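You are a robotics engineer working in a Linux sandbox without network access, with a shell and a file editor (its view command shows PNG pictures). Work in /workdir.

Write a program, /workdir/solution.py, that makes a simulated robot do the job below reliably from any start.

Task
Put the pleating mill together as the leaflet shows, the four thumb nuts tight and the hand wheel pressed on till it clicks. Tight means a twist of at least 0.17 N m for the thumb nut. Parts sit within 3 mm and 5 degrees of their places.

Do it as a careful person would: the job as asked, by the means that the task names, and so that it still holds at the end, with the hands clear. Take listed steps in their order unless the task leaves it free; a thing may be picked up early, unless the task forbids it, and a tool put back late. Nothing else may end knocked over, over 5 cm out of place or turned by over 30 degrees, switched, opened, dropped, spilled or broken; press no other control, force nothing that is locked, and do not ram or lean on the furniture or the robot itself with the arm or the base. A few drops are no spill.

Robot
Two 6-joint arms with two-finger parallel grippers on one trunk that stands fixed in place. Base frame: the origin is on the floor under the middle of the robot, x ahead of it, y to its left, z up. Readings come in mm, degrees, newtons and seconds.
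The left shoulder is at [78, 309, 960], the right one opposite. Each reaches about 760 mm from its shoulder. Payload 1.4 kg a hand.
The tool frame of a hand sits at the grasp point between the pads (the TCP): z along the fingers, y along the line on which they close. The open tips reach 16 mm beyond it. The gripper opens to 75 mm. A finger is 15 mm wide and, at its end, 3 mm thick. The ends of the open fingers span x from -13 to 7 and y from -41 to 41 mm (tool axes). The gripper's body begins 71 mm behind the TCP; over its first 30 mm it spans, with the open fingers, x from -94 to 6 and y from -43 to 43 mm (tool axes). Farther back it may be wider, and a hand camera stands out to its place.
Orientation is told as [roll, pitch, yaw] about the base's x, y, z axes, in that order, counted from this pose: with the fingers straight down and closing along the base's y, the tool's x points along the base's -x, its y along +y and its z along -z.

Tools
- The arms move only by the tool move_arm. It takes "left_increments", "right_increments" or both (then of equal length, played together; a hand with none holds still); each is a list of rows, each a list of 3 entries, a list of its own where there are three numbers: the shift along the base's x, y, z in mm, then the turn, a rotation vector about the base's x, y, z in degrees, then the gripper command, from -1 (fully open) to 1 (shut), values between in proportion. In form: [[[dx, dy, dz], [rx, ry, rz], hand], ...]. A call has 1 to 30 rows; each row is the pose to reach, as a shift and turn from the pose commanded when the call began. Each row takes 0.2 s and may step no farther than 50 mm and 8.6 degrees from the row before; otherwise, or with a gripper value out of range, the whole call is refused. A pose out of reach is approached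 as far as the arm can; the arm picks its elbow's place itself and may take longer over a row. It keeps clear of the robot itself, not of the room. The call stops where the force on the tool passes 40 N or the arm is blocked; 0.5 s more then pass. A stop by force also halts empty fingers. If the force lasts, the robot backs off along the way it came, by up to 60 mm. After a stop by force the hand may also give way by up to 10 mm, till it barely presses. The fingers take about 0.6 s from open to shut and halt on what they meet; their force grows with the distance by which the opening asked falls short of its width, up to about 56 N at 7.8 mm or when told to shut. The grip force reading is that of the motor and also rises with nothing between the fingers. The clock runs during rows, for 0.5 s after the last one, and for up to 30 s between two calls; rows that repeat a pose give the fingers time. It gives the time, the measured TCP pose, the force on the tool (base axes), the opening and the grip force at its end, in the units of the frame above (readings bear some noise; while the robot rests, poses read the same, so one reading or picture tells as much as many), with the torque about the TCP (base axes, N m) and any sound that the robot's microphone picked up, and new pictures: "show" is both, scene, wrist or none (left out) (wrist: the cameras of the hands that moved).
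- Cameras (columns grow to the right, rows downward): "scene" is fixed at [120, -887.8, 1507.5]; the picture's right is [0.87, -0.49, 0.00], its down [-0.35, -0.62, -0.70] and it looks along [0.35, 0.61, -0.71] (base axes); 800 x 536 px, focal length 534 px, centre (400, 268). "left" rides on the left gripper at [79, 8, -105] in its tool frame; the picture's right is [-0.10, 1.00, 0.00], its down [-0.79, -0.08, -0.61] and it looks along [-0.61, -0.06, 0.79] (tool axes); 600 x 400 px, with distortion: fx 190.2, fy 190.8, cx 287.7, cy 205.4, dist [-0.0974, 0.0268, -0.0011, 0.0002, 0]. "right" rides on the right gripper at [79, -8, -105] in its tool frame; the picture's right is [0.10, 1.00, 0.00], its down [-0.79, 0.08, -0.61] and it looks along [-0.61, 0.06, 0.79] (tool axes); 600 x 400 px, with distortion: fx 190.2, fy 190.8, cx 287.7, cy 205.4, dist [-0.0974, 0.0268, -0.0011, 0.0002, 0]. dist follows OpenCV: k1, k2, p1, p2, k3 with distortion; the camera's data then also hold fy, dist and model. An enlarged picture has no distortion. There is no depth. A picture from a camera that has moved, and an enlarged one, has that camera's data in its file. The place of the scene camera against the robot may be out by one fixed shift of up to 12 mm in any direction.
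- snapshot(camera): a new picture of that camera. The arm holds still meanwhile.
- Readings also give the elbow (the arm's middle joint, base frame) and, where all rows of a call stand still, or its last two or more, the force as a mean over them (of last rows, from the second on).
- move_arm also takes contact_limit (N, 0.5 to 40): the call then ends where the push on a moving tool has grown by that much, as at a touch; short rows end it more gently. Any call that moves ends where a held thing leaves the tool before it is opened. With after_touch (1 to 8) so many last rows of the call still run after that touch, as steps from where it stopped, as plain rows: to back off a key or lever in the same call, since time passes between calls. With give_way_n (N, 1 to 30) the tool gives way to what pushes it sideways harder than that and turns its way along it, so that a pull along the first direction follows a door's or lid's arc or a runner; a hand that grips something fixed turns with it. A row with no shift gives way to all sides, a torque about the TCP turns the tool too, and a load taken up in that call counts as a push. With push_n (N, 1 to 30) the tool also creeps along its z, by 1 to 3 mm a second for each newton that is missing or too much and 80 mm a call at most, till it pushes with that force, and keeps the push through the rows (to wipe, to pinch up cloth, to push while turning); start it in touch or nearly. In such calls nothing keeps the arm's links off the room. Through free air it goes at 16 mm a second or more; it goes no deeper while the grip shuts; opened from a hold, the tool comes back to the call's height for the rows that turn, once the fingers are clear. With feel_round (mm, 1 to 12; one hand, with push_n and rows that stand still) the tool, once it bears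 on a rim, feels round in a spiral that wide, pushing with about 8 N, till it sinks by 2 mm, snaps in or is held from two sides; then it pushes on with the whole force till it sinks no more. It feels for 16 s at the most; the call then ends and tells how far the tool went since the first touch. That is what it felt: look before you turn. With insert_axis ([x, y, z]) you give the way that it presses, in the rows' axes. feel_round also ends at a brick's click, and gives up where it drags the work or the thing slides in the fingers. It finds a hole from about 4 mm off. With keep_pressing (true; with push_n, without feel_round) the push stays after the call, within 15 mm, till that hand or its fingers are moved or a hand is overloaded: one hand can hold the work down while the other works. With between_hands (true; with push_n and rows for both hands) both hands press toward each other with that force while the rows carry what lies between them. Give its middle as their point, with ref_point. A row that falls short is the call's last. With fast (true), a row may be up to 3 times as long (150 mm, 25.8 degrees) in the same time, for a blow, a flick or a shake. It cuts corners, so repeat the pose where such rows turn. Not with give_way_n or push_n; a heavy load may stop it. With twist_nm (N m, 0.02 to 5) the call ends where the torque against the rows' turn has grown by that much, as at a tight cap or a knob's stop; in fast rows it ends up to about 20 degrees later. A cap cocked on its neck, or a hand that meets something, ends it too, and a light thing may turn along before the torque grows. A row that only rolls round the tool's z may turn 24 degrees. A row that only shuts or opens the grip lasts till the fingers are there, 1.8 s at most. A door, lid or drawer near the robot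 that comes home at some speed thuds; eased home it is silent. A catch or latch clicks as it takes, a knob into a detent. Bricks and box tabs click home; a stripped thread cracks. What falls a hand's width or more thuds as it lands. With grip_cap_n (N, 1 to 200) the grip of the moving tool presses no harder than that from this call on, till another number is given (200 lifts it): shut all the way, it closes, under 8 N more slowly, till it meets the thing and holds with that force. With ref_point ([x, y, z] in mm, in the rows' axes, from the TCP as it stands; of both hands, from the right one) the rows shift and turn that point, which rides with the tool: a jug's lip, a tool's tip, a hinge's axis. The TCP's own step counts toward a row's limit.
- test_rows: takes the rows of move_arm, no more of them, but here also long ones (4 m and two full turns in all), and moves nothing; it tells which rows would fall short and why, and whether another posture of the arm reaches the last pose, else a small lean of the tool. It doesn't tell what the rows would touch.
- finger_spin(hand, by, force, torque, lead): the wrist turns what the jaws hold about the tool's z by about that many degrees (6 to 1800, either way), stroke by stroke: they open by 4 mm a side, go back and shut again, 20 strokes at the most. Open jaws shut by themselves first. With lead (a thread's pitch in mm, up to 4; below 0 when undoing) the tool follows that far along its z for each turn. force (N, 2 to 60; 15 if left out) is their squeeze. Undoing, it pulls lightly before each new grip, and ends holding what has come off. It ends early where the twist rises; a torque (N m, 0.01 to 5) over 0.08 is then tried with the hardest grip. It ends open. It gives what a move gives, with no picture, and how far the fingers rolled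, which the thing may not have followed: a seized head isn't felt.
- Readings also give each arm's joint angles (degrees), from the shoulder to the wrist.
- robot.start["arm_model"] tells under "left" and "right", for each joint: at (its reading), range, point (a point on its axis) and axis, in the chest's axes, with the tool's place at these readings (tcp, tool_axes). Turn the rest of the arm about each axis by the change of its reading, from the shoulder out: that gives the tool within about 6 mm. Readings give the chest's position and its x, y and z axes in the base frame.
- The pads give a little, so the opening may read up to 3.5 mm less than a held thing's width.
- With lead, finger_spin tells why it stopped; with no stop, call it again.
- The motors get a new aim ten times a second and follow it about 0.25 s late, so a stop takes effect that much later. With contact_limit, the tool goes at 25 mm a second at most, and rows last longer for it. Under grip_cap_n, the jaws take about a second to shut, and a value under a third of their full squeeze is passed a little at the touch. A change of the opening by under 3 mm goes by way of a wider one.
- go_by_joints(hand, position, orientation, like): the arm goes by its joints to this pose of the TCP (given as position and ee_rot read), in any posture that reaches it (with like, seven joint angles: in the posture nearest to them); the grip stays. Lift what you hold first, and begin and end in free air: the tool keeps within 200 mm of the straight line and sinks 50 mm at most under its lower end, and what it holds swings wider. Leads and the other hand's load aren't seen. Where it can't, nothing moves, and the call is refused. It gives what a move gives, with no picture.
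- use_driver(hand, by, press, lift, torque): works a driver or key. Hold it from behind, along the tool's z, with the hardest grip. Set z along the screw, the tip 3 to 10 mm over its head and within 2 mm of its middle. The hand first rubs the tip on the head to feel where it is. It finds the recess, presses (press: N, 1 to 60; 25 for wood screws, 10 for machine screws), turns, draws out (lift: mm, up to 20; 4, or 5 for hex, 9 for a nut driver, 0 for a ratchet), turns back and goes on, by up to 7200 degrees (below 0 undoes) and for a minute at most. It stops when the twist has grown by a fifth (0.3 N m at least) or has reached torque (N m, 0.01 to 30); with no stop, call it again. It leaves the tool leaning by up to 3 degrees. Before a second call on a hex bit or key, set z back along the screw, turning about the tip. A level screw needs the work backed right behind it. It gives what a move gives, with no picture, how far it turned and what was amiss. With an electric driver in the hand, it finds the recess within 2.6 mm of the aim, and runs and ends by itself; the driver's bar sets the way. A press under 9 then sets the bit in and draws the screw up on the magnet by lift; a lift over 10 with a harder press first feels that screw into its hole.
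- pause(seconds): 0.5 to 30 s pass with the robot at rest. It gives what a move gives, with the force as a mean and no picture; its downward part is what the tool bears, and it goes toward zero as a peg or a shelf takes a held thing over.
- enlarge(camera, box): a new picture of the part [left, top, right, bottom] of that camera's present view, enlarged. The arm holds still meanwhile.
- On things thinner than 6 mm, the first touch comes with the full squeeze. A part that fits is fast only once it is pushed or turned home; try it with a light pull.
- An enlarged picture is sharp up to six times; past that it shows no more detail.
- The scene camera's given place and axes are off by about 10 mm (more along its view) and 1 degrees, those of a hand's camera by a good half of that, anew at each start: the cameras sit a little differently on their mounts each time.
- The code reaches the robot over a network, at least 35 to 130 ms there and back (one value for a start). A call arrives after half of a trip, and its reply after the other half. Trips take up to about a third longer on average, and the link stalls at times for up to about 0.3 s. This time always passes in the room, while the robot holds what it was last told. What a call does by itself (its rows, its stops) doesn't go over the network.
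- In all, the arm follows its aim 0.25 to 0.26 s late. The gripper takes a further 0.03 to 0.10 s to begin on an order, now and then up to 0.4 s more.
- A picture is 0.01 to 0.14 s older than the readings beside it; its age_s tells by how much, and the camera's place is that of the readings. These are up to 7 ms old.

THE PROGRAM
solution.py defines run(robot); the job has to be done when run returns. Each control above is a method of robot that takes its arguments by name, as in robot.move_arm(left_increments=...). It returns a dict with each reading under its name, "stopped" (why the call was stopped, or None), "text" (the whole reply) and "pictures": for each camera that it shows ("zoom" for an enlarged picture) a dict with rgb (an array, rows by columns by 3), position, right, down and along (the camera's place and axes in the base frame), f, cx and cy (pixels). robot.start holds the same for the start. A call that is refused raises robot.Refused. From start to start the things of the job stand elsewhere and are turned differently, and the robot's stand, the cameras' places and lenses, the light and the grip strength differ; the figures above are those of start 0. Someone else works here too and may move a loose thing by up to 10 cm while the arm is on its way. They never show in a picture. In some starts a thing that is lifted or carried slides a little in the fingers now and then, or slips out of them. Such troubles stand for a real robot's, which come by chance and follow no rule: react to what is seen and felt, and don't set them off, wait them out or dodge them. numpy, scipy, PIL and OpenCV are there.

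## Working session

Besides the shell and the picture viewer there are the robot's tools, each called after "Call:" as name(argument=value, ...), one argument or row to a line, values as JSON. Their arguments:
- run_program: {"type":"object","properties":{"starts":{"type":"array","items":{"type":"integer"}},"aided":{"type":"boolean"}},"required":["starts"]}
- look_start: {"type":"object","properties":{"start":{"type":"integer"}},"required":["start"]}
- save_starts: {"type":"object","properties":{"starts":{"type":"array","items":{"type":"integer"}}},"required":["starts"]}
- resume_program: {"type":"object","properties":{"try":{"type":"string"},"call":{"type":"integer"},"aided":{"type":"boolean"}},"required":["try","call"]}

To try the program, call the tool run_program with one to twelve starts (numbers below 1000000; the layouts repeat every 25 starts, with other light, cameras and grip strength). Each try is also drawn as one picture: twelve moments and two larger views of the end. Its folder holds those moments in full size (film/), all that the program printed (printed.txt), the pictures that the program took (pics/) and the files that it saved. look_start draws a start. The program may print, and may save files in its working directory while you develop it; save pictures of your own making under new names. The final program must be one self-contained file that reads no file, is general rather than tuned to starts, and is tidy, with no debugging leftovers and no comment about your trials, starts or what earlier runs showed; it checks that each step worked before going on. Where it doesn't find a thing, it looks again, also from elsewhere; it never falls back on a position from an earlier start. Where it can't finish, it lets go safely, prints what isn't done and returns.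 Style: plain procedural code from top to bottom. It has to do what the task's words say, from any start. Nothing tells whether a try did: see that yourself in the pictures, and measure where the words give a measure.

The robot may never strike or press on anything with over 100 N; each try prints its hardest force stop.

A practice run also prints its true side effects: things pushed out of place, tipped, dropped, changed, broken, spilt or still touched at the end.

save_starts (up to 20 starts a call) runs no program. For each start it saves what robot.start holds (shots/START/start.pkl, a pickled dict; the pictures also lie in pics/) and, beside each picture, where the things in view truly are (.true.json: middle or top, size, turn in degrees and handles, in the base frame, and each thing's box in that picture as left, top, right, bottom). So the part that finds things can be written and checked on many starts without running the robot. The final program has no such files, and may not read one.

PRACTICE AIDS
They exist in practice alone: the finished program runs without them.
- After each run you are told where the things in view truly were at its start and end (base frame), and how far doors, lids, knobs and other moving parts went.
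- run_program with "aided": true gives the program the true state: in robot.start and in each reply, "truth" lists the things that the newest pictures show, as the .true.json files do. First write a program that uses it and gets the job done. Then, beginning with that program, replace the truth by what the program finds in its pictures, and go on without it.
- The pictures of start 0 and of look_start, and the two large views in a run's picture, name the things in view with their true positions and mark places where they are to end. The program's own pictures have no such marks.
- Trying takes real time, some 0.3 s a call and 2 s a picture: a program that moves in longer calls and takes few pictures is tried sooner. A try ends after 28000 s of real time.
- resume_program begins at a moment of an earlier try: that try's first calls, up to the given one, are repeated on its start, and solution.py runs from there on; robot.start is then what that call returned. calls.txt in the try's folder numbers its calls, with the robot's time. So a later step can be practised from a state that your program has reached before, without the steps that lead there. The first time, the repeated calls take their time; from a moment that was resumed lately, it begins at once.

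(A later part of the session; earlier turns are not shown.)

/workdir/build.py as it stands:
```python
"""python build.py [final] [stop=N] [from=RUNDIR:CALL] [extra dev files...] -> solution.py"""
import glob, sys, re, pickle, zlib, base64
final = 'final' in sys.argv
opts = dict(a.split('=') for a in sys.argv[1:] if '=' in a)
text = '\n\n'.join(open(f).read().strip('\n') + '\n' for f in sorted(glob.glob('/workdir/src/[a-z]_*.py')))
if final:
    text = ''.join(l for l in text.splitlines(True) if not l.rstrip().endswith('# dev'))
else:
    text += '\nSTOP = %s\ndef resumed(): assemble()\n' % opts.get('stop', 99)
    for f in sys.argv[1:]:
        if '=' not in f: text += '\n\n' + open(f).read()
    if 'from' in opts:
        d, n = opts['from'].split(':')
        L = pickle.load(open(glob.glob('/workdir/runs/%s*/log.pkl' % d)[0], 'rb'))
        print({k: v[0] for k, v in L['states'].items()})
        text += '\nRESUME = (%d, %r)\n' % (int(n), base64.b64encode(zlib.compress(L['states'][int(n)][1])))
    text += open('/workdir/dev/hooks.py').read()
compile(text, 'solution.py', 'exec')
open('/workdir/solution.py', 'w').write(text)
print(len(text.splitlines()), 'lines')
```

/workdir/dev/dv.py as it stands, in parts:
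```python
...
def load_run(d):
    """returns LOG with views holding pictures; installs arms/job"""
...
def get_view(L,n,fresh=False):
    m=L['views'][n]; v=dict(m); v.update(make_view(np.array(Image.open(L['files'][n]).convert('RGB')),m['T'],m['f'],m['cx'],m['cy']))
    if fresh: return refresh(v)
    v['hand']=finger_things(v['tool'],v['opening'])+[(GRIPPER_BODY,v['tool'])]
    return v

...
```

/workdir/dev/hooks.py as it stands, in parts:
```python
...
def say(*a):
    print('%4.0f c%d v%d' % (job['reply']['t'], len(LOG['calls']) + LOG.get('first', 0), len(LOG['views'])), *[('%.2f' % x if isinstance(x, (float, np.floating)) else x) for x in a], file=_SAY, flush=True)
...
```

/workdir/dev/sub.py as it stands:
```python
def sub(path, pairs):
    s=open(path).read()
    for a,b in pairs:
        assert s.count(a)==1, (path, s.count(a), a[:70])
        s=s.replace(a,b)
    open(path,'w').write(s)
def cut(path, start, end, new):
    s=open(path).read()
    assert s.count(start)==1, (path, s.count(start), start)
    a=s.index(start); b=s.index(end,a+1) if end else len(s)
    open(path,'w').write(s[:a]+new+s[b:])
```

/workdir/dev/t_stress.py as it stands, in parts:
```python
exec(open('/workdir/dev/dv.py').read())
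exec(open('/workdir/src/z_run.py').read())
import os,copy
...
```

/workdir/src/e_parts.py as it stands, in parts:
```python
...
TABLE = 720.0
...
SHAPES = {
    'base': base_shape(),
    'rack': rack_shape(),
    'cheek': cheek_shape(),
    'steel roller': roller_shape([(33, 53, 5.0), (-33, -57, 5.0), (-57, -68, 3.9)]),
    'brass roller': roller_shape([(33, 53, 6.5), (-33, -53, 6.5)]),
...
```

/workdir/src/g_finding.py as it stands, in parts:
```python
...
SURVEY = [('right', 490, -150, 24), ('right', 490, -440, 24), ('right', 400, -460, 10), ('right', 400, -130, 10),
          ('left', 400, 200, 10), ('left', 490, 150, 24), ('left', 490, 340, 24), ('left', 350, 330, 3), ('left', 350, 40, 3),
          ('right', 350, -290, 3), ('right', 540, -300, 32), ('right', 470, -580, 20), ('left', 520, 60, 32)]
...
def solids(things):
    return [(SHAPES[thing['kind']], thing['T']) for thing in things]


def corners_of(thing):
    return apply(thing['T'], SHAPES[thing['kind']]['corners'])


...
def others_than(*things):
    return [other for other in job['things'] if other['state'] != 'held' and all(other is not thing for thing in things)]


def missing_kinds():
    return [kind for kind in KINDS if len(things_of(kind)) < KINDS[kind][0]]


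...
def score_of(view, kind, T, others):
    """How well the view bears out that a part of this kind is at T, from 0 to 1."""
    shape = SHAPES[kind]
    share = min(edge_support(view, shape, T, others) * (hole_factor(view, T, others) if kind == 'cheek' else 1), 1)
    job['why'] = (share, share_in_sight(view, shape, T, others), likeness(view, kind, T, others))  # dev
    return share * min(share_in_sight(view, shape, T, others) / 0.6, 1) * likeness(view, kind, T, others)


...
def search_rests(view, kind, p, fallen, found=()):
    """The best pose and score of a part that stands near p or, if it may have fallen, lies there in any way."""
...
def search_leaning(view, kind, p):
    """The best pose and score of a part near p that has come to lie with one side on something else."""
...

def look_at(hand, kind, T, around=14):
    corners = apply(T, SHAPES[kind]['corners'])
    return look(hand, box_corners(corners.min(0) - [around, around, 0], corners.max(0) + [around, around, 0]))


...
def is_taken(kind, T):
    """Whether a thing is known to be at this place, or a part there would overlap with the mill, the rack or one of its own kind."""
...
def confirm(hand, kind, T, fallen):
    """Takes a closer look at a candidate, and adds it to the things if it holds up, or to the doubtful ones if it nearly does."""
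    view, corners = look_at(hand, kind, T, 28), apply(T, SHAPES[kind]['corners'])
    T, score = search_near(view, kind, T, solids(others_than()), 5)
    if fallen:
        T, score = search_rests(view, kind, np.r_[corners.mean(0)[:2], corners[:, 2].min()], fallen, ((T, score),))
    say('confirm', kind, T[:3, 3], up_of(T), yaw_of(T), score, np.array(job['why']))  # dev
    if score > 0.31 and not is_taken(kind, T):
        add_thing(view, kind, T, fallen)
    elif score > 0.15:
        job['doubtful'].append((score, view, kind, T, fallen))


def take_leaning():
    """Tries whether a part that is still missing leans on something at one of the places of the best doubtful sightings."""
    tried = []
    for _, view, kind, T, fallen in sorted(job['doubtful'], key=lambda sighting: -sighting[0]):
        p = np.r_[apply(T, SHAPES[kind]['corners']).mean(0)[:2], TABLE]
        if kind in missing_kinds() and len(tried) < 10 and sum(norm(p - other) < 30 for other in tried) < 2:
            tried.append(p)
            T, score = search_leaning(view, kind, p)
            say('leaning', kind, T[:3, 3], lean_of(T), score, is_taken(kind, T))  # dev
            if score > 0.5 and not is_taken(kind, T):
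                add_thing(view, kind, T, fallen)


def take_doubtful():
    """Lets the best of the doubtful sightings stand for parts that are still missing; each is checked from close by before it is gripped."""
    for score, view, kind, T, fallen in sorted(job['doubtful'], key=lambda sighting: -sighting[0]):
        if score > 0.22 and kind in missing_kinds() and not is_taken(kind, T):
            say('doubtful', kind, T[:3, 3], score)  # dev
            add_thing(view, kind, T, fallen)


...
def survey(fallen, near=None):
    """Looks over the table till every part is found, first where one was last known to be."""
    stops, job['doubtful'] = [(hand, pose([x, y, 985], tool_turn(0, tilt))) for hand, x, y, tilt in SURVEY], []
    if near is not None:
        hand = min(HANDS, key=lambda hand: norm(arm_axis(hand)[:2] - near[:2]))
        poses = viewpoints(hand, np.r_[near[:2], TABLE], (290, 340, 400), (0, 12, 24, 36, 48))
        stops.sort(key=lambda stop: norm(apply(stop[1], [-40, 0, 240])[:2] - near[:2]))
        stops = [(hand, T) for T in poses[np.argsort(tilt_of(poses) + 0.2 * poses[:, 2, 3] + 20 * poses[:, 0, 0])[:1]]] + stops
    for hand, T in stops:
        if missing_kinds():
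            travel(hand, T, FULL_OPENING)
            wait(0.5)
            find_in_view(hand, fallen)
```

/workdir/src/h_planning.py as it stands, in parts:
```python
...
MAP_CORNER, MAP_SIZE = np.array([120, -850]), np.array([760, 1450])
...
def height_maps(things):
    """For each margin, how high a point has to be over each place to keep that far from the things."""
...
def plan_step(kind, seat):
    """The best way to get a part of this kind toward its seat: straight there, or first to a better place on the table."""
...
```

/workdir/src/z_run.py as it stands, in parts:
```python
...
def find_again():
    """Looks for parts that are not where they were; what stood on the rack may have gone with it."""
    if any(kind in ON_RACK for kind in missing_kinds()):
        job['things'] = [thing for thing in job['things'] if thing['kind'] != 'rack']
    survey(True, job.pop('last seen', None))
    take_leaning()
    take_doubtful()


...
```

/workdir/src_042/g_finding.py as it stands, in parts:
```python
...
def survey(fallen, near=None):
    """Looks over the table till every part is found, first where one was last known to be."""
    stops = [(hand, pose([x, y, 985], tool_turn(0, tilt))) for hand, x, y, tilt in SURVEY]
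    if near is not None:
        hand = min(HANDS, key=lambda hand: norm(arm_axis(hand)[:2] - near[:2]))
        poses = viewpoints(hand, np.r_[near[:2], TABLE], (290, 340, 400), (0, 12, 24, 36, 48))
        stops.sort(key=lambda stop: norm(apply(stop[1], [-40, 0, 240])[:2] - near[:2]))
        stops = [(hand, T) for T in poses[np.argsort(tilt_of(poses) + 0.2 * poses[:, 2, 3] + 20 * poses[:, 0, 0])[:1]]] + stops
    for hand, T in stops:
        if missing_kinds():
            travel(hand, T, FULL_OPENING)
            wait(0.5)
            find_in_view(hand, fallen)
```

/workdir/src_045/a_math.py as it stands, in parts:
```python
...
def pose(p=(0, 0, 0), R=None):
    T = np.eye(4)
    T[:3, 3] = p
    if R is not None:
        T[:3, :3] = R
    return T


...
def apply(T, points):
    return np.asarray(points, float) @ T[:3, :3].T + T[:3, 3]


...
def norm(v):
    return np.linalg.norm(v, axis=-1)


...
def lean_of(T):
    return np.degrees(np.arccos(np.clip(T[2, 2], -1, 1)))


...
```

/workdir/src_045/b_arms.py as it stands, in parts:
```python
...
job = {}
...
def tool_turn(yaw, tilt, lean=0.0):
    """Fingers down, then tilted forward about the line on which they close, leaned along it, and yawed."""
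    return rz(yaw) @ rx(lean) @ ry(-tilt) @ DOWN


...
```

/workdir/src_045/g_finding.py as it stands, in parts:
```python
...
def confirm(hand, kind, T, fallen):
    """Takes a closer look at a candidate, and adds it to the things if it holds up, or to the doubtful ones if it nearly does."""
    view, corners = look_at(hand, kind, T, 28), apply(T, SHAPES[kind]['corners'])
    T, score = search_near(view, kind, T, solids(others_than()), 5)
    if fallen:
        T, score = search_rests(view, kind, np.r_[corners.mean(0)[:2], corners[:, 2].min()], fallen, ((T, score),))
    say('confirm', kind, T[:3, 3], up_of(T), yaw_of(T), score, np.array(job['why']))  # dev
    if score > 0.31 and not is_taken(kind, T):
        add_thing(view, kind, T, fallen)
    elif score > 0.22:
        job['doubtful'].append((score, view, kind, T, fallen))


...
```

```bash
cd /workdir; grep -n "confirm cheek\|doubtful\|forget" runs/045_start330/say.txt | sed -n 1,130p | awk '{print}' | cut -c1-130 | head -120
```

```text
32:  83 c53 v25 confirm cheek [614.12  65.49 718.99] (0, 0, 1) 1.65 0.88 [1.   1.   0.88]
34:  83 c54 v26 confirm cheek [666.43 -59.16 718.32] (0, 0, 1) 90.22 0.76 [0.93 1.   0.81]
169: 320 c186 v73 forget cheek [ 507.27 -167.11  838.21]
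171: 323 c190 v75 confirm cheek [ 587.67 -181.55  766.03] (1, 0, 0) -2.97 0.22 [0.15 0.7  1.  ]
173: 323 c191 v76 confirm cheek [ 587.64 -181.53  766.01] (1, 0, 0) -2.97 0.22 [0.15 0.71 1.  ]
175: 323 c192 v77 confirm cheek [ 469.59 -260.31  729.05] (0, 1, 0) -17.50 0.17 [0.08 0.95 0.92]
177: 323 c193 v78 confirm cheek [ 542.91 -181.59  730.99] (0, 0, 1) 0.98 0.17 [0.14 0.68 1.  ]
179: 323 c194 v79 confirm cheek [ 467.18 -259.89  728.97] (0, 1, 0) -13.85 0.21 [0.08 0.94 0.92]
181: 323 c195 v80 confirm cheek [ 467.19 -259.87  728.88] (0, 1, 0) -13.82 0.22 [0.08 0.94 0.91]
183: 323 c196 v81 confirm cheek [ 485.65 -260.29  754.87] (1, 0, 0) 66.15 0.17 [0.09 0.94 0.93]
185: 323 c197 v82 confirm cheek [ 469.96 -260.47  728.99] (0, 1, 0) -18.52 0.16 [0.08 0.93 0.95]
187: 323 c198 v83 confirm cheek [ 468.25 -259.62  729.03] (0, 1, 0) -15.32 0.18 [0.1  0.91 0.89]
189: 323 c199 v84 confirm cheek [ 468.57 -260.21  729.  ] (0, 1, 0) -16.00 0.20 [0.09 0.91 0.9 ]
191: 323 c200 v85 confirm cheek [ 469.84 -260.91  728.91] (0, 1, 0) -19.95 0.17 [0.06 0.96 0.91]
193: 371 c204 v87 confirm cheek [ 470.61 -261.15  729.02] (0, 1, 0) -19.56 0.18 [0.08 0.95 0.91]
195: 371 c205 v88 confirm cheek [ 560.54 -172.42  731.05] (0, 0, 1) 172.89 0.13 [0.12 0.65 0.99]
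197: 371 c206 v89 confirm cheek [ 470.38 -261.33  729.15] (0, 1, 0) -19.57 0.17 [0.08 0.95 0.91]
199: 371 c207 v90 confirm cheek [ 469.13 -258.71  728.94] (0, 1, 0) -16.32 0.18 [0.08 0.95 0.91]
201: 371 c208 v91 confirm cheek [ 470.34 -262.2   729.08] (0, 1, 0) -20.16 0.16 [0.08 0.93 0.91]
203: 371 c209 v92 confirm cheek [ 471.63 -257.52  729.07] (0, 1, 0) -19.59 0.15 [0.05 0.93 0.91]
205: 408 c213 v94 confirm cheek [ 768.68 -208.    719.79] (0, 0, 1) 90.46 0.17 [0.2  1.   0.42]
207: 408 c214 v95 confirm cheek [804.29 -79.76 755.1 ] (1, 0, 0) -171.75 0.15 [0.22 1.   0.4 ]
209: 408 c215 v96 confirm cheek [802.46 -14.25 755.07] (1, 0, 0) -160.90 0.12 [0.11 1.   0.57]
211: 408 c216 v97 confirm cheek [ 782.4  -181.79  778.02] (0, 0, -1) 0.62 0.14 [0.19 1.   0.77]
213: 408 c217 v98 confirm cheek [ 782.3  -181.74  778.08] (0, 0, -1) 0.52 0.14 [0.19 1.   0.77]
215: 408 c218 v99 confirm cheek [802.43 -14.17 755.05] (1, 0, 0) -160.98 0.10 [0.11 0.93 0.64]
217: 408 c219 v100 confirm cheek [ 794.78 -233.02  728.95] (0, 1, 0) -179.12 0.23 [0.16 0.9  0.56]
219: 408 c220 v101 confirm cheek [ 773.43 -173.12  729.04] (0, 1, 0) -1.51 0.19 [0.17 1.   0.27]
221: 408 c221 v102 confirm cheek [802.22 -79.43 755.19] (1, 0, 0) -172.28 0.15 [0.21 1.   0.45]
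223: 448 c225 v104 confirm cheek [ 465.5  -257.13  728.92] (0, 1, 0) -12.06 0.20 [0.09 1.   0.95]
225: 448 c226 v105 confirm cheek [ 465.45 -257.1   729.01] (0, 1, 0) -12.08 0.21 [0.08 1.   0.95]
227: 448 c227 v106 confirm cheek [ 465.58 -257.14  728.91] (0, 1, 0) -12.08 0.20 [0.09 1.   0.95]
229: 448 c228 v107 confirm cheek [ 465.4  -257.19  728.92] (0, 1, 0) -12.02 0.20 [0.07 0.97 0.86]
231: 448 c229 v108 confirm cheek [ 465.22 -257.    728.98] (0, 1, 0) -12.08 0.21 [0.06 0.97 0.86]
233: 448 c230 v109 confirm cheek [ 465.29 -257.06  729.05] (0, 1, 0) -11.98 0.21 [0.08 1.   0.95]
235: 448 c231 v110 confirm cheek [ 462.43 -256.83  734.93] (0, 1, 0) -12.41 0.21 [0.07 0.98 0.86]
237: 448 c232 v111 confirm cheek [ 465.31 -257.13  729.  ] (0, 1, 0) -12.07 0.21 [0.07 0.97 0.86]
239: 448 c233 v112 confirm cheek [ 465.33 -257.12  728.99] (0, 1, 0) -12.06 0.20 [0.07 0.97 0.87]
241: 448 c234 v113 confirm cheek [ 465.24 -257.08  729.04] (0, 1, 0) -12.04 0.21 [0.07 0.96 0.86]
243: 448 c235 v114 confirm cheek [ 466.11 -260.03  755.11] (1, 0, 0) 67.32 0.16 [0.06 1.   0.87]
245: 448 c236 v115 confirm cheek [ 466.16 -259.89  755.05] (1, 0, 0) 67.36 0.17 [0.06 1.   0.83]
247: 448 c237 v116 confirm cheek [ 503.3  -256.74  754.97] (1, 0, 0) -168.54 0.11 [0.07 1.   0.98]
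249: 448 c238 v117 confirm cheek [ 464.53 -256.81  728.98] (0, 1, 0) -11.96 0.22 [0.06 1.   0.91]
251: 493 c243 v119 confirm cheek [ 466.36 -272.49  728.98] (0, 1, 0) -16.77 0.15 [0.08 0.98 0.97]
253: 493 c244 v120 confirm cheek [ 454.11 -188.62  729.03] (0, 1, 0) 179.90 0.24 [0.21 1.   0.94]
255: 493 c245 v121 confirm cheek [ 539.5  -197.46  719.82] (0, 0, 1) 41.70 0.23 [0.2  0.27 1.  ]
257: 528 c250 v123 confirm cheek [ 741.73 -360.62  729.12] (0, 1, 0) 87.87 0.17 [0.13 1.   0.27]
259: 528 c251 v124 confirm cheek [ 807.16 -150.21  755.03] (1, 0, 0) -160.66 0.12 [0.12 1.   0.68]
261: 528 c252 v125 confirm cheek [ 754.34 -284.19  755.17] (1, 0, 0) -177.80 0.30 [0.18 1.   0.8 ]
263: 528 c253 v126 confirm cheek [ 754.23 -284.25  755.2 ] (1, 0, 0) 179.51 0.29 [0.2 1.  0.8]
265: 528 c254 v127 confirm cheek [ 788.95 -235.75  729.03] (0, 1, 0) 0.19 0.21 [0.16 1.   0.62]
267: 528 c255 v128 confirm cheek [ 779.02 -293.66  728.98] (0, 1, 0) 179.64 0.16 [0.19 1.   0.36]
269: 562 c260 v130 confirm cheek [776.67 -19.18 777.89] (0, 0, -1) 120.56 0.08 [0.13 1.   0.65]
271: 562 c261 v131 confirm cheek [787.16 -21.05 778.27] (0, 0, -1) 8.20 0.11 [0.16 1.   0.68]
273: 562 c262 v132 confirm cheek [787.67 -21.2  778.16] (0, 0, -1) -5.02 0.12 [0.17 1.   0.69]
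275: 562 c263 v133 confirm cheek [762.51 -41.04 755.03] (1, 0, 0) 159.98 0.10 [0.07 1.   0.69]
277: 562 c264 v134 confirm cheek [787.86 -20.87 777.93] (0, 0, -1) -7.30 0.11 [0.15 1.   0.7 ]
279: 562 c265 v135 confirm cheek [788.97 -21.35 777.96] (0, 0, -1) -13.09 0.09 [0.12 1.   0.73]
281: 562 c266 v136 confirm cheek [751.95   6.98 755.13] (1, 0, 0) 167.50 0.07 [0.07 1.   0.78]
283: 590 c271 v138 confirm cheek [ 466.12 -256.33  728.84] (0, 1, 0) -17.57 0.16 [0.1 1.  0.9]
285: 590 c272 v139 confirm cheek [ 466.39 -254.    728.86] (0, 1, 0) -16.53 0.19 [0.1 1.  0.9]
287: 590 c273 v140 confirm cheek [ 462.69 -259.15  735.37] (0, 1, 0) -17.85 0.19 [0.1  1.   0.89]
289: 590 c274 v141 confirm cheek [ 462.22 -249.06  728.75] (0, 1, 0) -9.83 0.20 [0.09 0.98 0.87]
291: 590 c275 v142 confirm cheek [ 463.06 -286.21  754.74] (1, 0, 0) 72.33 0.15 [0.08 1.   0.93]
293: 590 c276 v143 confirm cheek [ 463.04 -286.24  754.75] (1, 0, 0) 72.36 0.15 [0.08 1.   0.93]
295: 590 c277 v144 confirm cheek [ 462.2  -251.85  729.05] (0, 1, 0) -10.58 0.17 [0.1  1.   0.91]
297: 590 c278 v145 confirm cheek [ 466.86 -253.99  728.99] (0, 1, 0) -17.57 0.18 [0.1  1.   0.91]
299: 590 c279 v146 confirm cheek [ 462.28 -248.99  728.82] (0, 1, 0) -9.89 0.20 [0.1 1.  0.9]
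301: 590 c280 v147 confirm cheek [ 505.61 -258.16  729.04] (0, 1, 0) -14.18 0.13 [0.07 1.   0.93]
303: 590 c281 v148 confirm cheek [584.37 -97.26 766.07] (1, 0, 0) 50.91 0.04 [0.06 0.49 1.  ]
305: 590 c282 v149 confirm cheek [ 452.93 -306.12  728.84] (0, 1, 0) 170.08 0.15 [0.07 0.96 0.75]
307: 637 c286 v151 confirm cheek [722.8  -31.   728.95] (0, 1, 0) 111.11 0.13 [0.1  1.   0.61]
309: 637 c287 v152 confirm cheek [ 740.26 -246.11  729.01] (0, 1, 0) 85.59 0.12 [0.18 1.   0.43]
311: 637 c288 v153 confirm cheek [764.88 -52.91 754.96] (1, 0, 0) -132.53 0.16 [0.11 1.   0.59]
313: 669 c293 v155 confirm cheek [781.47 -52.8  754.93] (1, 0, 0) 150.17 0.18 [0.29 0.8  0.73]
315: 669 c294 v156 confirm cheek [811.88 -70.72 755.2 ] (1, 0, 0) 175.77 0.12 [0.3  0.75 0.71]
317: 669 c295 v157 confirm cheek [788.5  -61.19 778.23] (0, 0, -1) 161.87 0.21 [0.3  0.8  0.69]
319: 669 c296 v158 confirm cheek [745.36 -32.45 754.96] (1, 0, 0) 154.73 0.16 [0.26 0.83 0.69]
321: 669 c297 v159 confirm cheek [811.15 -96.15 719.88] (0, 0, 1) 149.42 0.11 [0.14 1.   0.54]
323: 669 c298 v160 confirm cheek [795.98 -87.26 720.22] (0, 0, 1) 151.83 0.10 [0.18 0.95 0.73]
325: 669 c299 v161 confirm cheek [798.72 -76.99 754.83] (1, 0, 0) -144.74 0.14 [0.31 0.26 0.77]
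327: 699 c303 v163 confirm cheek [596.76 535.24 755.14] (1, 0, 0) 12.44 0.11 [0.12 1.   0.79]
329: 699 c304 v164 confirm cheek [565.87 515.83 728.65] (0, 1, 0) 179.14 0.30 [0.14 1.   0.84]
331: 699 c305 v165 confirm cheek [565.81 515.72 728.74] (0, 1, 0) 179.18 0.30 [0.14 1.   0.85]
333: 730 c310 v167 confirm cheek [ 748.2  -384.74  720.24] (0, 0, 1) 91.46 0.14 [0.23 0.79 0.61]
335: 760 c315 v169 confirm cheek [347.53 319.17 755.02] (1, 0, 0) -1.07 0.22 [0.12 1.   0.91]
337: 760 c316 v170 confirm cheek [347.51 319.16 755.02] (1, 0, 0) -1.09 0.22 [0.12 1.   0.91]
339: 760 c317 v171 confirm cheek [510.89 331.5  754.99] (1, 0, 0) 179.71 0.19 [0.19 1.   0.85]
341: 760 c318 v172 confirm cheek [545.62 330.97 777.95] (0, 0, -1) 6.12 0.18 [0.21 1.   0.84]
343: 760 c319 v173 confirm cheek [579.47 519.81 754.95] (1, 0, 0) 133.94 0.10 [0.22 0.76 0.9 ]
345: 760 c320 v174 confirm cheek [535.07 502.01 755.1 ] (1, 0, 0) -179.60 0.23 [0.22 0.76 0.9 ]
347: 760 c321 v175 confirm cheek [510.84 331.4  755.06] (1, 0, 0) 179.67 0.21 [0.17 1.   0.86]
349: 760 c322 v176 confirm cheek [464.84 176.87 777.99] (0, 0, -1) -49.33 0.17 [0.17 0.81 0.99]
351: 760 c323 v177 confirm cheek [348.58 377.19 728.98] (0, 1, 0) -90.88 0.19 [0.03 1.   0.95]
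353: 760 c324 v178 confirm cheek [552.16 218.48 720.06] (0, 0, 1) 156.78 0.11 [0.11 1.   0.99]
355: 760 c325 v179 confirm cheek [510.69 331.43 755.03] (1, 0, 0) 179.70 0.20 [0.16 1.   0.85]
357: 760 c326 v180 confirm cheek [545.45 507.52 729.05] (0, 1, 0) 89.08 0.38 [0.23 0.57 0.91]
360: 811 c329 v181 forget cheek [545.45 507.52 729.05]
362: 816 c333 v183 confirm cheek [556.91 507.35 754.57] (1, 0, 0) -179.18 0.13 [0.24 1.   0.81]
364: 816 c334 v184 confirm cheek [557.64 502.93 754.67] (1, 0, 0) -169.06 0.13 [0.18 1.   0.8 ]
366: 816 c335 v185 confirm cheek [555.67 478.86 754.7 ] (1, 0, 0) 170.80 0.17 [0.19 1.   0.79]
368: 816 c336 v186 confirm cheek [520.64 423.78 754.85] (1, 0, 0) -90.25 0.27 [0.19 1.   0.72]
370: 816 c337 v187 confirm cheek [573.02 510.03 754.88] (1, 0, 0) 30.52 0.18 [0.26 1.   0.83]
372: 816 c338 v188 confirm cheek [555.19 495.92 719.88] (0, 0, 1) 21.34 0.12 [0.16 1.   0.8 ]
374: 816 c339 v189 confirm cheek [549.47 455.89 755.41] (1, 0, 0) -91.21 0.12 [0.18 1.   0.78]
376: 816 c340 v190 confirm cheek [641.68 462.75 729.37] (0, 1, 0) 0.13 0.18 [0.02 1.   0.95]
378: 816 c341 v191 confirm cheek [644.94 495.64 728.96] (0, 1, 0) 179.35 0.14 [0.03 0.86 0.98]
380: 838 c345 v193 confirm cheek [596.58 213.28 729.  ] (0, 1, 0) -29.24 0.13 [0.07 0.75 0.97]
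382: 838 c346 v194 confirm cheek [529.03 516.76 729.04] (0, 1, 0) 89.35 0.18 [0.22 1.   0.79]
384: 838 c347 v195 confirm cheek [560.47 493.09 778.07] (0, 0, -1) -115.59 0.10 [0.11 1.   0.88]
386: 855 c351 v197 confirm cheek [547.25 331.35 777.95] (0, 0, -1) -178.42 0.20 [0.23 1.   0.88]
388: 855 c352 v198 confirm cheek [534.48 501.81 755.02] (1, 0, 0) -177.47 0.26 [0.25 0.82 0.89]
390: 855 c353 v199 confirm cheek [536.19 502.33 755.06] (1, 0, 0) 177.63 0.17 [0.25 0.82 0.89]
392: 855 c354 v200 confirm cheek [347.32 319.37 755.  ] (1, 0, 0) -1.00 0.18 [0.11 1.   0.91]
394: 855 c355 v201 confirm cheek [581.54 519.29 754.92] (1, 0, 0) 141.21 0.10 [0.2  0.82 0.89]
396: 855 c356 v202 confirm cheek [546.18  50.97 754.98] (1, 0, 0) 87.91 0.08 [0.06 1.   0.99]
398: 855 c357 v203 confirm cheek [513.79 508.54 729.16] (0, 1, 0) 89.20 0.25 [0.21 0.82 0.9 ]
400: 855 c358 v204 confirm cheek [512.43 331.69 755.07] (1, 0, 0) 179.76 0.22 [0.16 1.   0.87]
402: 855 c359 v205 confirm cheek [547.24 331.25 777.89] (0, 0, -1) 170.08 0.19 [0.22 1.   0.85]
404: 855 c360 v206 confirm cheek [466.46 332.01 755.  ] (1, 0, 0) 179.80 0.19 [0.14 1.   0.73]
```

```bash
cd /workdir; cat > /tmp/e1.py <<'EOF'
exec(open('dev/sub.py').read())
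cut('src/g_finding.py', 'def take_leaning():', 'def take_doubtful():', '')
sub('src/g_finding.py', [
('''    elif score > 0.15:
        job['doubtful']''','''    elif score > 0.22:
        job['doubtful']'''),
('''        if score > 0.22 and kind in missing_kinds() and not is_taken(kind, T):
            say('doubtful\'''','''        if kind in missing_kinds() and not is_taken(kind, T):
            say('doubtful\''''),
('''    if fallen:
        T, score = search_rests(view, kind, np.r_[corners.mean(0)[:2], corners[:, 2].min()], fallen, ((T, score),))
''','''    if fallen:
        T, score = search_rests(view, kind, np.r_[corners.mean(0)[:2], corners[:, 2].min()], fallen, ((T, score),))
        T, score = try_leaning(view, kind, T, score)
'''),
('''def look_at(hand, kind, T, around=14):''','''def try_leaning(view, kind, T, score):
    """A part that fits poorly at T, beside something else, may lean on that. Gives the better pose and score; each place is tried twice at most."""
    corners = apply(T, SHAPES[kind]['corners'])
    p = np.r_[corners.mean(0)[:2], TABLE]
    beside = any(norm((corners_of(other)[:, None] - corners)[..., :2]).min() < 30 for other in others_than())
    if beside and 0.15 < score < 0.5 and sum(norm(p - other) < 30 for other in job['tried']) < 2:
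        job['tried'].append(p)
        leaning, better = search_leaning(view, kind, p)
        say('leaning', kind, leaning[:3, 3], lean_of(leaning), score, better, is_taken(kind, leaning))  # dev
        if better > max(score + 0.2, 0.5) and not is_taken(kind, leaning):
            return leaning, better
    return T, score


def look_at(hand, kind, T, around=14):'''),
('''    stops, job['doubtful'] = [(hand, pose([x, y, 985], tool_turn(0, tilt))) for hand, x, y, tilt in SURVEY], []
''','''    stops = [(hand, pose([x, y, 985], tool_turn(0, tilt))) for hand, x, y, tilt in SURVEY]
    job.update(doubtful=[], tried=[])
'''),
])
sub('src/z_run.py', [
('''    take_leaning()
''','')])
EOF
python /tmp/e1.py; cat dev/sub.py; grep -n "def norm" -A3 src/a_math.py; sed -n '/^def confirm/,/^def find_in_view/p' src/g_finding.py; cat dev/x_drop.py; cat dev/hooks.py
```

```text
def sub(path, pairs):
    s=open(path).read()
    for a,b in pairs:
        assert s.count(a)==1, (path, s.count(a), a[:70])
        s=s.replace(a,b)
    open(path,'w').write(s)
def cut(path, start, end, new):
    s=open(path).read()
    assert s.count(start)==1, (path, s.count(start), start)
    a=s.index(start); b=s.index(end,a+1) if end else len(s)
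    open(path,'w').write(s[:a]+new+s[b:])
61:def norm(v):
62-    return np.linalg.norm(v, axis=-1)
63-
64-
def confirm(hand, kind, T, fallen):
    """Takes a closer look at a candidate, and adds it to the things if it holds up, or to the doubtful ones if it nearly does."""
    view, corners = look_at(hand, kind, T, 28), apply(T, SHAPES[kind]['corners'])
    T, score = search_near(view, kind, T, solids(others_than()), 5)
    if fallen:
        T, score = search_rests(view, kind, np.r_[corners.mean(0)[:2], corners[:, 2].min()], fallen, ((T, score),))
        T, score = try_leaning(view, kind, T, score)
    say('confirm', kind, T[:3, 3], up_of(T), yaw_of(T), score, np.array(job['why']))  # dev
    if score > 0.31 and not is_taken(kind, T):
        add_thing(view, kind, T, fallen)
    elif score > 0.22:
        job['doubtful'].append((score, view, kind, T, fallen))


def take_doubtful():
    """Lets the best of the doubtful sightings stand for parts that are still missing; each is checked from close by before it is gripped."""
    for score, view, kind, T, fallen in sorted(job['doubtful'], key=lambda sighting: -sighting[0]):
        if kind in missing_kinds() and not is_taken(kind, T):
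            say('doubtful', kind, T[:3, 3], score)  # dev
            add_thing(view, kind, T, fallen)


def find_in_view(hand, fallen):
# harness: lets a carried part go in mid-air, to practise finding it again
_travel, _follow = travel, follow
DROP = {'rng': None, 'armed': False, 'done': set()}
def travel(hand, goal, opening=None):
    if DROP['rng'] is None:
        DROP['rng'] = np.random.default_rng(int(abs(job['reply']['left_joint angles'][0] * 1e3) + job['reply']['t'] * 1e3) % 99991)
        DROP['steps'] = set(DROP['rng'].choice(20, DROP_COUNT, replace=False))
        say('DROPS AT', sorted(int(k) for k in DROP['steps']))
    held = arms[hand]['held']
    other = HANDS[hand == 'right']
    if not arms[other].get('parked', True):
        park(other)
    DROP['armed'] = held is not None and job.get('done') in DROP['steps'] - DROP['done'] and is_holding(hand)
    return _travel(hand, goal, opening)
def follow(hand, path, opening=None, **k):
    if not DROP['armed']:
        return _follow(hand, path, opening, **k)
    DROP['armed'] = False; DROP['done'].add(job['done'])
    n = max(1, int(len(path) * DROP['rng'].uniform(0.05, 0.8)))
    was = arms[hand]['opening']
    _follow(hand, path[:n], was, **k)
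    say('DROP', arms[hand]['held']['kind'], held_solid(hand)[1][:3, 3])
    set_opening(hand, min(arms[hand]['held']['width'] + 9, 75)); wait(0.5); set_opening(hand, was)
    return 'the held thing left the tool'
DROP_COUNT = 5


# ---- development hooks
import pickle, time, traceback, copy, base64, zlib
np.set_printoptions(precision=2, suppress=True, linewidth=200)
LOG = {'views': [], 'states': {}, 'calls': []}
_T0 = time.time()
_SAY = open('say.txt', 'w')
def say(*a):
    print('%4.0f c%d v%d' % (job['reply']['t'], len(LOG['calls']) + LOG.get('first', 0), len(LOG['views'])), *[('%.2f' % x if isinstance(x, (float, np.floating)) else x) for x in a], file=_SAY, flush=True)
def _slim(x):
    if isinstance(x, dict): return {k: _slim(v) for k, v in x.items() if k not in ('robot', 'last', 'pictures', 'tone', 'hsv', 'strength', 'hand', 'text', 'truth', 'arm_model') and not (k == 'rgb' and 'dist' not in x)}
    if isinstance(x, list): return [_slim(v) for v in x]
    return copy.deepcopy(x)
def mark(name):
    n = len(LOG['calls']) + LOG.get('first', 0)
    slim = {h: dict({k: v for k, v in a.items() if k != 'skin'}, lens=dict(a['lens'], rgb=np.zeros((400, 600, 0), 'u1'))) for h, a in arms.items()}
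    LOG['states'][n] = (name, pickle.dumps((slim, {k: (_slim(v) if k == 'reply' else v) for k, v in job.items() if k not in ('robot', 'last', 'doubtful')})))
    say('MARK', name)
    pickle.dump(LOG, open('log.pkl', 'wb'))
class _Robot:
    def __init__(self, robot):
        self._r, self.start, self.Refused = robot, robot.start, robot.Refused
    def __getattr__(self, name):
        def call(**k):
            reply = getattr(self._r, name)(**k)
            LOG['calls'].append((name, dict(k), _slim(reply), reply.get('text')))
            if name != 'enlarge' and (reply.get('stopped') or reply.get('heard')): say('!!', name, reply.get('stopped'), reply.get('heard'))
            return reply
        return call
_enlarged = enlarged
def enlarged(hand, box):
    v = _enlarged(hand, box)
    m = {k: v[k] for k in ('T', 'f', 'cx', 'cy', 'by', 'joints', 'opening', 'tool')}
    m.update(t=job['reply']['t'], n=len(LOG['views']), truth=job['last'].get('truth'), drift=v['drift'], things=copy.deepcopy(job.get('things', [])), held=copy.deepcopy(arms[hand]['held']), mill=job.get('mill'), fits=[])
    LOG['views'].append(m); v['n'] = m['n']
    return v
_fit_shape = fit_shape
def fit_shape(views, shape, T, *a, **k):
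    r = _fit_shape(views, shape, T, *a, **k)
    name = [n for n, s in SHAPES.items() if s is shape]
    for v in views:
        if name and 'n' in v: LOG['views'][v['n']]['fits'].append((name[0], r[0], r[1], T))
    return r
_run = run
def run(robot):
    robot = _Robot(robot)
    try:
        if 'RESUME' in globals():
            a, j = pickle.loads(zlib.decompress(base64.b64decode(RESUME[1])))
            arms.update(a); job.update(j); job['robot'] = robot; LOG['first'] = RESUME[0]
            resumed()
        else:
            _run(robot)
    except Exception:
        traceback.print_exc(); traceback.print_exc(file=_SAY)
    LOG.update(arms=arms, job={k: v for k, v in job.items() if k not in ('robot', 'reply', 'last', 'doubtful')})
    pickle.dump(LOG, open('log.pkl', 'wb'))
    print('wall %.0f cpu %.0f views %d' % (time.time() - _T0, time.process_time(), len(LOG['views'])))
    _SAY.close()
```

```bash
cd /workdir; sed -n '/^    if not is_holding(hand) or not fit_held(hand, look_at_held(hand)):/,/^def set_aside/p' src/i_handling.py; cat src/j_fastening.py
```

```text
    if not is_holding(hand) or not fit_held(hand, look_at_held(hand)):
        return False
    slide = corners_of(dict(thing, T=tool_pose(hand) @ grip))[:, 2].min() - corners_of(dict(thing, T=held_solid(hand)[1]))[:, 2].min()
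    if slide > 9:
        say('SLID', slide)  # dev
        sink(hand, min(T[2, 3] + slide, tool_pose(hand)[2, 3]), 2.5)
        let_go(hand, opening, 'loose')
        thing['T'] = T @ grip
    return slide <= 9


def let_go(hand, opening, state):
    """Opens the fingers and takes them up and away."""
    thing, T = arms[hand]['held'], tool_pose(hand)
    if thing is not None:
        thing.update(T=T @ thing['grip'], state=state)
    arms[hand]['held'] = None
    follow(hand, [T] * 3, [arms[hand]['opening'], opening, opening], load=NO_LOAD)
    say('opened', (tool_pose(hand) - T)[:3, 3])  # dev
    T = shifted(T, 12 * way_out(T))
    move(hand, [T, raised(hand, T, 25)], step=12)


def put_down(hand, T, opening):
    """Sets the held part down on the table in the pose T."""
    held = arms[hand]['held']
    if travel(hand, raised(hand, T @ inv(held['grip']), 30)) or not is_holding(hand) or not fit_held(hand, look_at_held(hand)):
        return
    goal = T @ inv(held['grip'])
    goal = shifted(goal, [0, 0, np.clip(-headroom(goal, hand_points(hand, opening), height_maps([]), floor=TABLE)[0, 0], 0, 8)])
    if room_to_move(hand, goal) < -3:
        return
    come_down(hand, shifted(goal, [0, 0, 6]), 9)
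    sink(hand, goal[2, 3], 2.5)
    say('put', offset(goal, tool_pose(hand)))  # dev
    let_go(hand, opening, 'loose')
    held.update(T=settled(held['kind'], pose([*held['T'][:2, 3], T[2, 3]], T[:3, :3])), relays=held.get('relays', 0) + 1, shunned=[])


def set_aside(hand):
# ---------------------------------------------------------------- the nuts and the wheel
# The arms do not reach every post with the fingers upright, so the leaning hand swings round the nut's axis.

NUT_TRAVEL, NUT_PITCH, NUT_OPENING, TIGHT = 6.2, 1.25, 37.0, 0.17


def stroke_of(hand, nut, grasp):
    """The longest stroke that the hand can make round the nut: the grasp in its middle, and how far it goes to either side."""
    tools = np.array([nut @ pose(R=rz(yaw)) @ grasp for yaw in range(0, 360, 4)])
    clear = headroom(tools - pose([0, 0, NUT_TRAVEL]) + np.eye(4), hand_points(hand, NUT_OPENING), height_maps(others_than()))[0] > -2
    strokes = runs_back(clear & (room_to_move(hand, tools) > STROKE_ROOM))
    half = 2.0 * (strokes.max() - 1)
    return pose(R=rz(4 * strokes.argmax() - half)) @ grasp, half


def swing_round(hand, nut, grasp, yaw, pace=7.8, sink=0, **options):
    """Swings the hand round the nut's axis till the grasp is turned by yaw."""
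    start = yaw_of(aimed_pose(hand) @ inv(grasp))
    path = [shifted(nut, [0, 0, -sink]) @ pose(R=rz(start + (yaw - start) * share)) @ grasp
            for share in eased(int(abs(yaw - start) / pace) + 1, 3 if pace < 8 else 4)]
    return follow(hand, path, fast=pace > 8, **options)


def start_nut(hand, seat):
    """Sets the held nut on the tip of its post and gives it a first stroke. Gives the mill's pose as it appears, or None.

    Depth shows poorly in a picture: the nut is on the post if it lies on the same ray, or comes to rest at one place twice."""
    held, tip, rests = arms[hand]['held'], shifted(seat, [0, 0, NUT_TRAVEL]), [np.zeros(3)]
    mill = approach(hand, shifted(tip, [0, 0, 12]))
    for x, y in AIMS[:1] + AIMS:
        mill = None if mill is None or place_for(hand, tip) is None else line_up(hand, shifted(tip, [x, y, 5]), mill)
        if mill is None:
            return None
        lower(hand, mill @ tip, -4.5, 2.2)
        mill = sight(hand, mill)
        if mill is None:
            return None
        miss = offset(mill @ tip, tool_pose(hand) @ held['grip'])
        ray = unit((inv(mill @ tip) @ tool_pose(hand) @ camera_mount(hand))[:3, 3])
        aside = norm(np.cross(miss[:3] - rests, ray))
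        rests.append(miss[:3])
        say('ON', miss, aside)  # dev
        if (aside[0] < 1.35 or aside.min() < 0.6) and norm(miss[:3]) < 3.7 and norm(miss[3:5]) < 4:
            nut = pose((mill @ tip)[:3, 3])
            grasp, half = stroke_of(hand, nut, inv(nut) @ mill @ tip @ inv(held['grip']))
            swing_round(hand, nut, grasp, -half, sink=5, trust=0)
            follow(hand, [nut @ pose(R=rz(-half)) @ grasp] * 2)
            return mill
    return None


def screw_down(hand, thing, seat, grasp, mill):
    """Turns the nut stroke by stroke till it is down and, gripped anew, stands up to twice the twist that counts as tight."""
    nut, height, unseen, firm = pose((mill @ seat)[:3, 3]), NUT_TRAVEL, 0, False
    grasp, half = stroke_of(hand, shifted(nut, [0, 0, height]), grasp)
    advance = NUT_PITCH * half / 180
    say('stroke', half)  # dev
    for stroke in range(int((NUT_TRAVEL + 4) / max(advance, 0.15))):
        set_opening(hand, NUT_OPENING)
        arms[hand]['told'] = None
        swing_round(hand, shifted(nut, [0, 0, height + 2]), grasp, half, 15, trust=0)
        if distance(aimed_pose(hand), tool_pose(hand))[0] > 12:
            say('CAUGHT')  # dev
            swing_round(hand, shifted(nut, [0, 0, height + 4]), grasp, -half, trust=0)
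            swing_round(hand, shifted(nut, [0, 0, height + 8]), grasp, half, trust=0)
        arms[hand]['told'] = None
        if stroke < 2 or stroke % 4 == 1 or unseen or firm:
            mill, miss, share = place_in_mill(hand, thing, mill)
            unseen = (unseen + 1) * (share < 0.18)
            nut, height = pose((mill @ seat)[:3, 3]), height if unseen else miss[2]
        if unseen > 2:
            return False
        place = shifted(nut, [0, 0, height]) @ pose(R=rz(half)) @ grasp
        say('ready', offset(place, tool_pose(hand)))  # dev
        if distance(place, tool_pose(hand))[0] > 9:
            move(hand, [raised(hand, tool_pose(hand), 25)], 9)
            wait(0.7)
            come_down(hand, shifted(place, 14 * way_out(place)), 2)
            move(hand, [place], 6)
        follow(hand, [place] * 2, trust=0)
        set_opening(hand, 12)
        if opening_of(hand) < 17:
            unseen = 1
            continue
        pace = 3 if firm else 7.8 if stroke < 2 or height < advance + 0.5 else 15
        stopped = swing_round(hand, shifted(nut, [0, 0, height]), grasp, -half, pace, sink=2, trust=0, twist_nm=2 * TIGHT)
        turned = half - yaw_of(tool_pose(hand) @ inv(grasp))
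        say('turned', height, turned, job['reply'][hand + '_wrist_torque'], job['reply'][hand + '_grasp_force'], opening_of(hand))  # dev
        height -= NUT_PITCH * turned / 360
        if firm and stopped and turned < 20 and height < 3.5:
            return True
        firm = bool(stopped)
    return False


def put_nut_on(hand, seat, grasp):
    """Starts the held nut on its post and screws it down."""
    thing = arms[hand]['held']
    mill = start_nut(hand, seat)
    if mill is None:
        return False
    arms[hand]['held'] = None
    tight = screw_down(hand, thing, seat, grasp, mill)
    let_go(hand, NUT_OPENING, 'loose')
    _, miss, share = place_in_mill(hand, thing, mill)
    thing.update(T=job['mill'] @ shifted(seat, [0, 0, miss[2]]), state='placed' if tight or miss[2] < NUT_TRAVEL - 1 else 'loose')
    if not tight and share < 0.18:
        forget(thing)
    return tight


def push_wheel(hand, wheel, force, lean):
    """Pushes the held wheel along its axis while leaning it a little."""
    grip = arms[hand]['held']['grip']
    if follow(hand, [pose(wheel[:3, 3], turn(lean) @ wheel[:3, :3]) @ inv(grip)] * 3, trust=0, load=(-force * wheel[:3, 1], grip[:3, 3])):
        arms[hand]['load'] = NO_LOAD


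def press_wheel_on(hand, seat):
    """Slides the held wheel onto the stub and presses, harder and then rocking it, till it clicks."""
    held, entry, out = arms[hand]['held'], ENTRIES['hand wheel'][0], -job['mill'][:3, 1]
    mill = approach(hand, shifted(seat, [0, -entry - 12, 7]))
    for z, x in 1.4 * np.array(AIMS[:1] + AIMS):
        mill = None if mill is None or place_for(hand, seat) is None else line_up(hand, shifted(seat, [x, -entry - 4, z]), mill, out)
        if mill is None:
            break
        move(hand, [shifted(aimed_pose(hand), -out * (entry + 4))], 2.2, trust=0)
        mill = sight(hand, mill)
        if mill is None:
            break
        miss = offset(mill @ seat, tool_pose(hand) @ held['grip'])
        say('WHEEL', miss, job['reply'][hand + '_force'])  # dev
        if miss[1] < 3 - entry or norm(miss[::2]) > 3:
            continue
        wheel, job['heard'] = shifted(tool_pose(hand) @ held['grip'], out * miss[1]), ''
        leans = [angle * np.array(axis) for angle in (3, 6) for axis in ([1, 0, 0], [0, 0, 1], [-1, 0, 0], [0, 0, -1])]
        for force, lean in [(force, np.zeros(3)) for force in (3, 5, 7, 9)] + [(force, lean) for force in (9, 12) for lean in leans]:
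            push_wheel(hand, wheel, force, lean)
            clicked = 'snap' in job['heard'] or 'click' in job['heard']
            say('press', force, lean, offset(mill @ seat, tool_pose(hand) @ held['grip']), job['reply'][hand + '_force'], job['heard'])  # dev
            if clicked:
                break
        push_wheel(hand, wheel, norm(arms[hand]['load'][0]) / 2, np.zeros(3))
        push_wheel(hand, wheel, 0, np.zeros(3))
        if clicked:
            let_go(hand, held['opening'], 'held')
            place_in_mill(hand, held, mill)  # dev
            held.update(T=job['mill'] @ seat, state='placed')
            return 'pop' not in job['heard']
    move(hand, [shifted(tool_pose(hand), out * (entry + 8))], 4)
    return False
```

```bash
cd /workdir; cat > /tmp/e1.py <<'EOF'
exec(open('dev/sub.py').read())
sub('src/g_finding.py', [
('''    beside = any(norm((corners_of(other)[:, None] - corners)[..., :2]).min() < 30 for other in others_than())
''','''    beside = height_maps(others_than())[-1][tuple(np.clip(corners[:, :2] - MAP_CORNER, 0, MAP_SIZE - 1).astype(int).T)].max() > TABLE
''')])
EOF
python /tmp/e1.py; cat > dev/t_lean2.py <<'EOF'
exec(open('/workdir/dev/dv.py').read())
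def say(*a): print(*a)
L=load_run('runs/045_start330')
for n in (77,79,94,125):
    v=get_view(L,n-1); job['things']=v['things']; job['tried']=[]
    f=max((f for f in v['fits'] if f[0]=='cheek'),key=lambda f:score_of(v,'cheek',f[1],solids(others_than())))[1]
    t=time.time(); T,s=try_leaning(v,'cheek',f,score_of(v,'cheek',f,solids(others_than()))); print(n,f[:3,3],round(time.time()-t,1),s,apply(T,[0,0,29]))
    if n==77: keep=(v,T)
v,T=keep; job['things']=v['things']+[{'kind':'cheek','T':T,'state':'loose'}]
t=time.time(); p=plan_step('cheek',pose([0,-43,0])); print(time.time()-t, p and {k:p[k] for k in ('cost','hand','width','openings')}, p and p['tools'][0])
EOF
time python dev/t_lean2.py
```

```text
leaning cheek [ 462.32 -255.86  750.72] 108.765527697895 0.17176361146497113 0.6721340504656098 False
77 [ 469.59 -260.31  729.05] 11.7 0.6721340504656098 [ 457.33 -282.86  741.39]
leaning cheek [ 462.32 -255.81  750.74] 108.7744840945892 0.21415461333248564 0.6718180294942249 False
79 [ 467.18 -259.89  728.97] 11.4 0.6718180294942249 [ 457.34 -282.81  741.4 ]
94 [ 768.68 -208.    719.79] 0.1 0.16645014273259826 [ 768.68 -207.96  748.79]
125 [ 754.34 -284.19  755.17] 0.1 0.2985071377847967 [ 783.32 -283.25  755.18]
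4.1288065910339355 {'cost': np.float64(18.085846122459493), 'hand': 'right', 'width': np.float64(27.6), 'openings': [np.float64(47.6), np.float64(39.6)]} [[  -0.09   -0.97    0.22  429.33]
 [  -0.73    0.22    0.65 -309.94]
 [  -0.68   -0.1    -0.73  743.01]
 [   0.      0.      0.      1.  ]]
real	0m29.954s
user	0m29.986s
sys	0m0.470s
```

```bash
cd /workdir; rm -rf src_046; cp -r src src_046; python build.py; python -m pyflakes solution.py 2>/dev/null | head
```

```text
2568 lines
```

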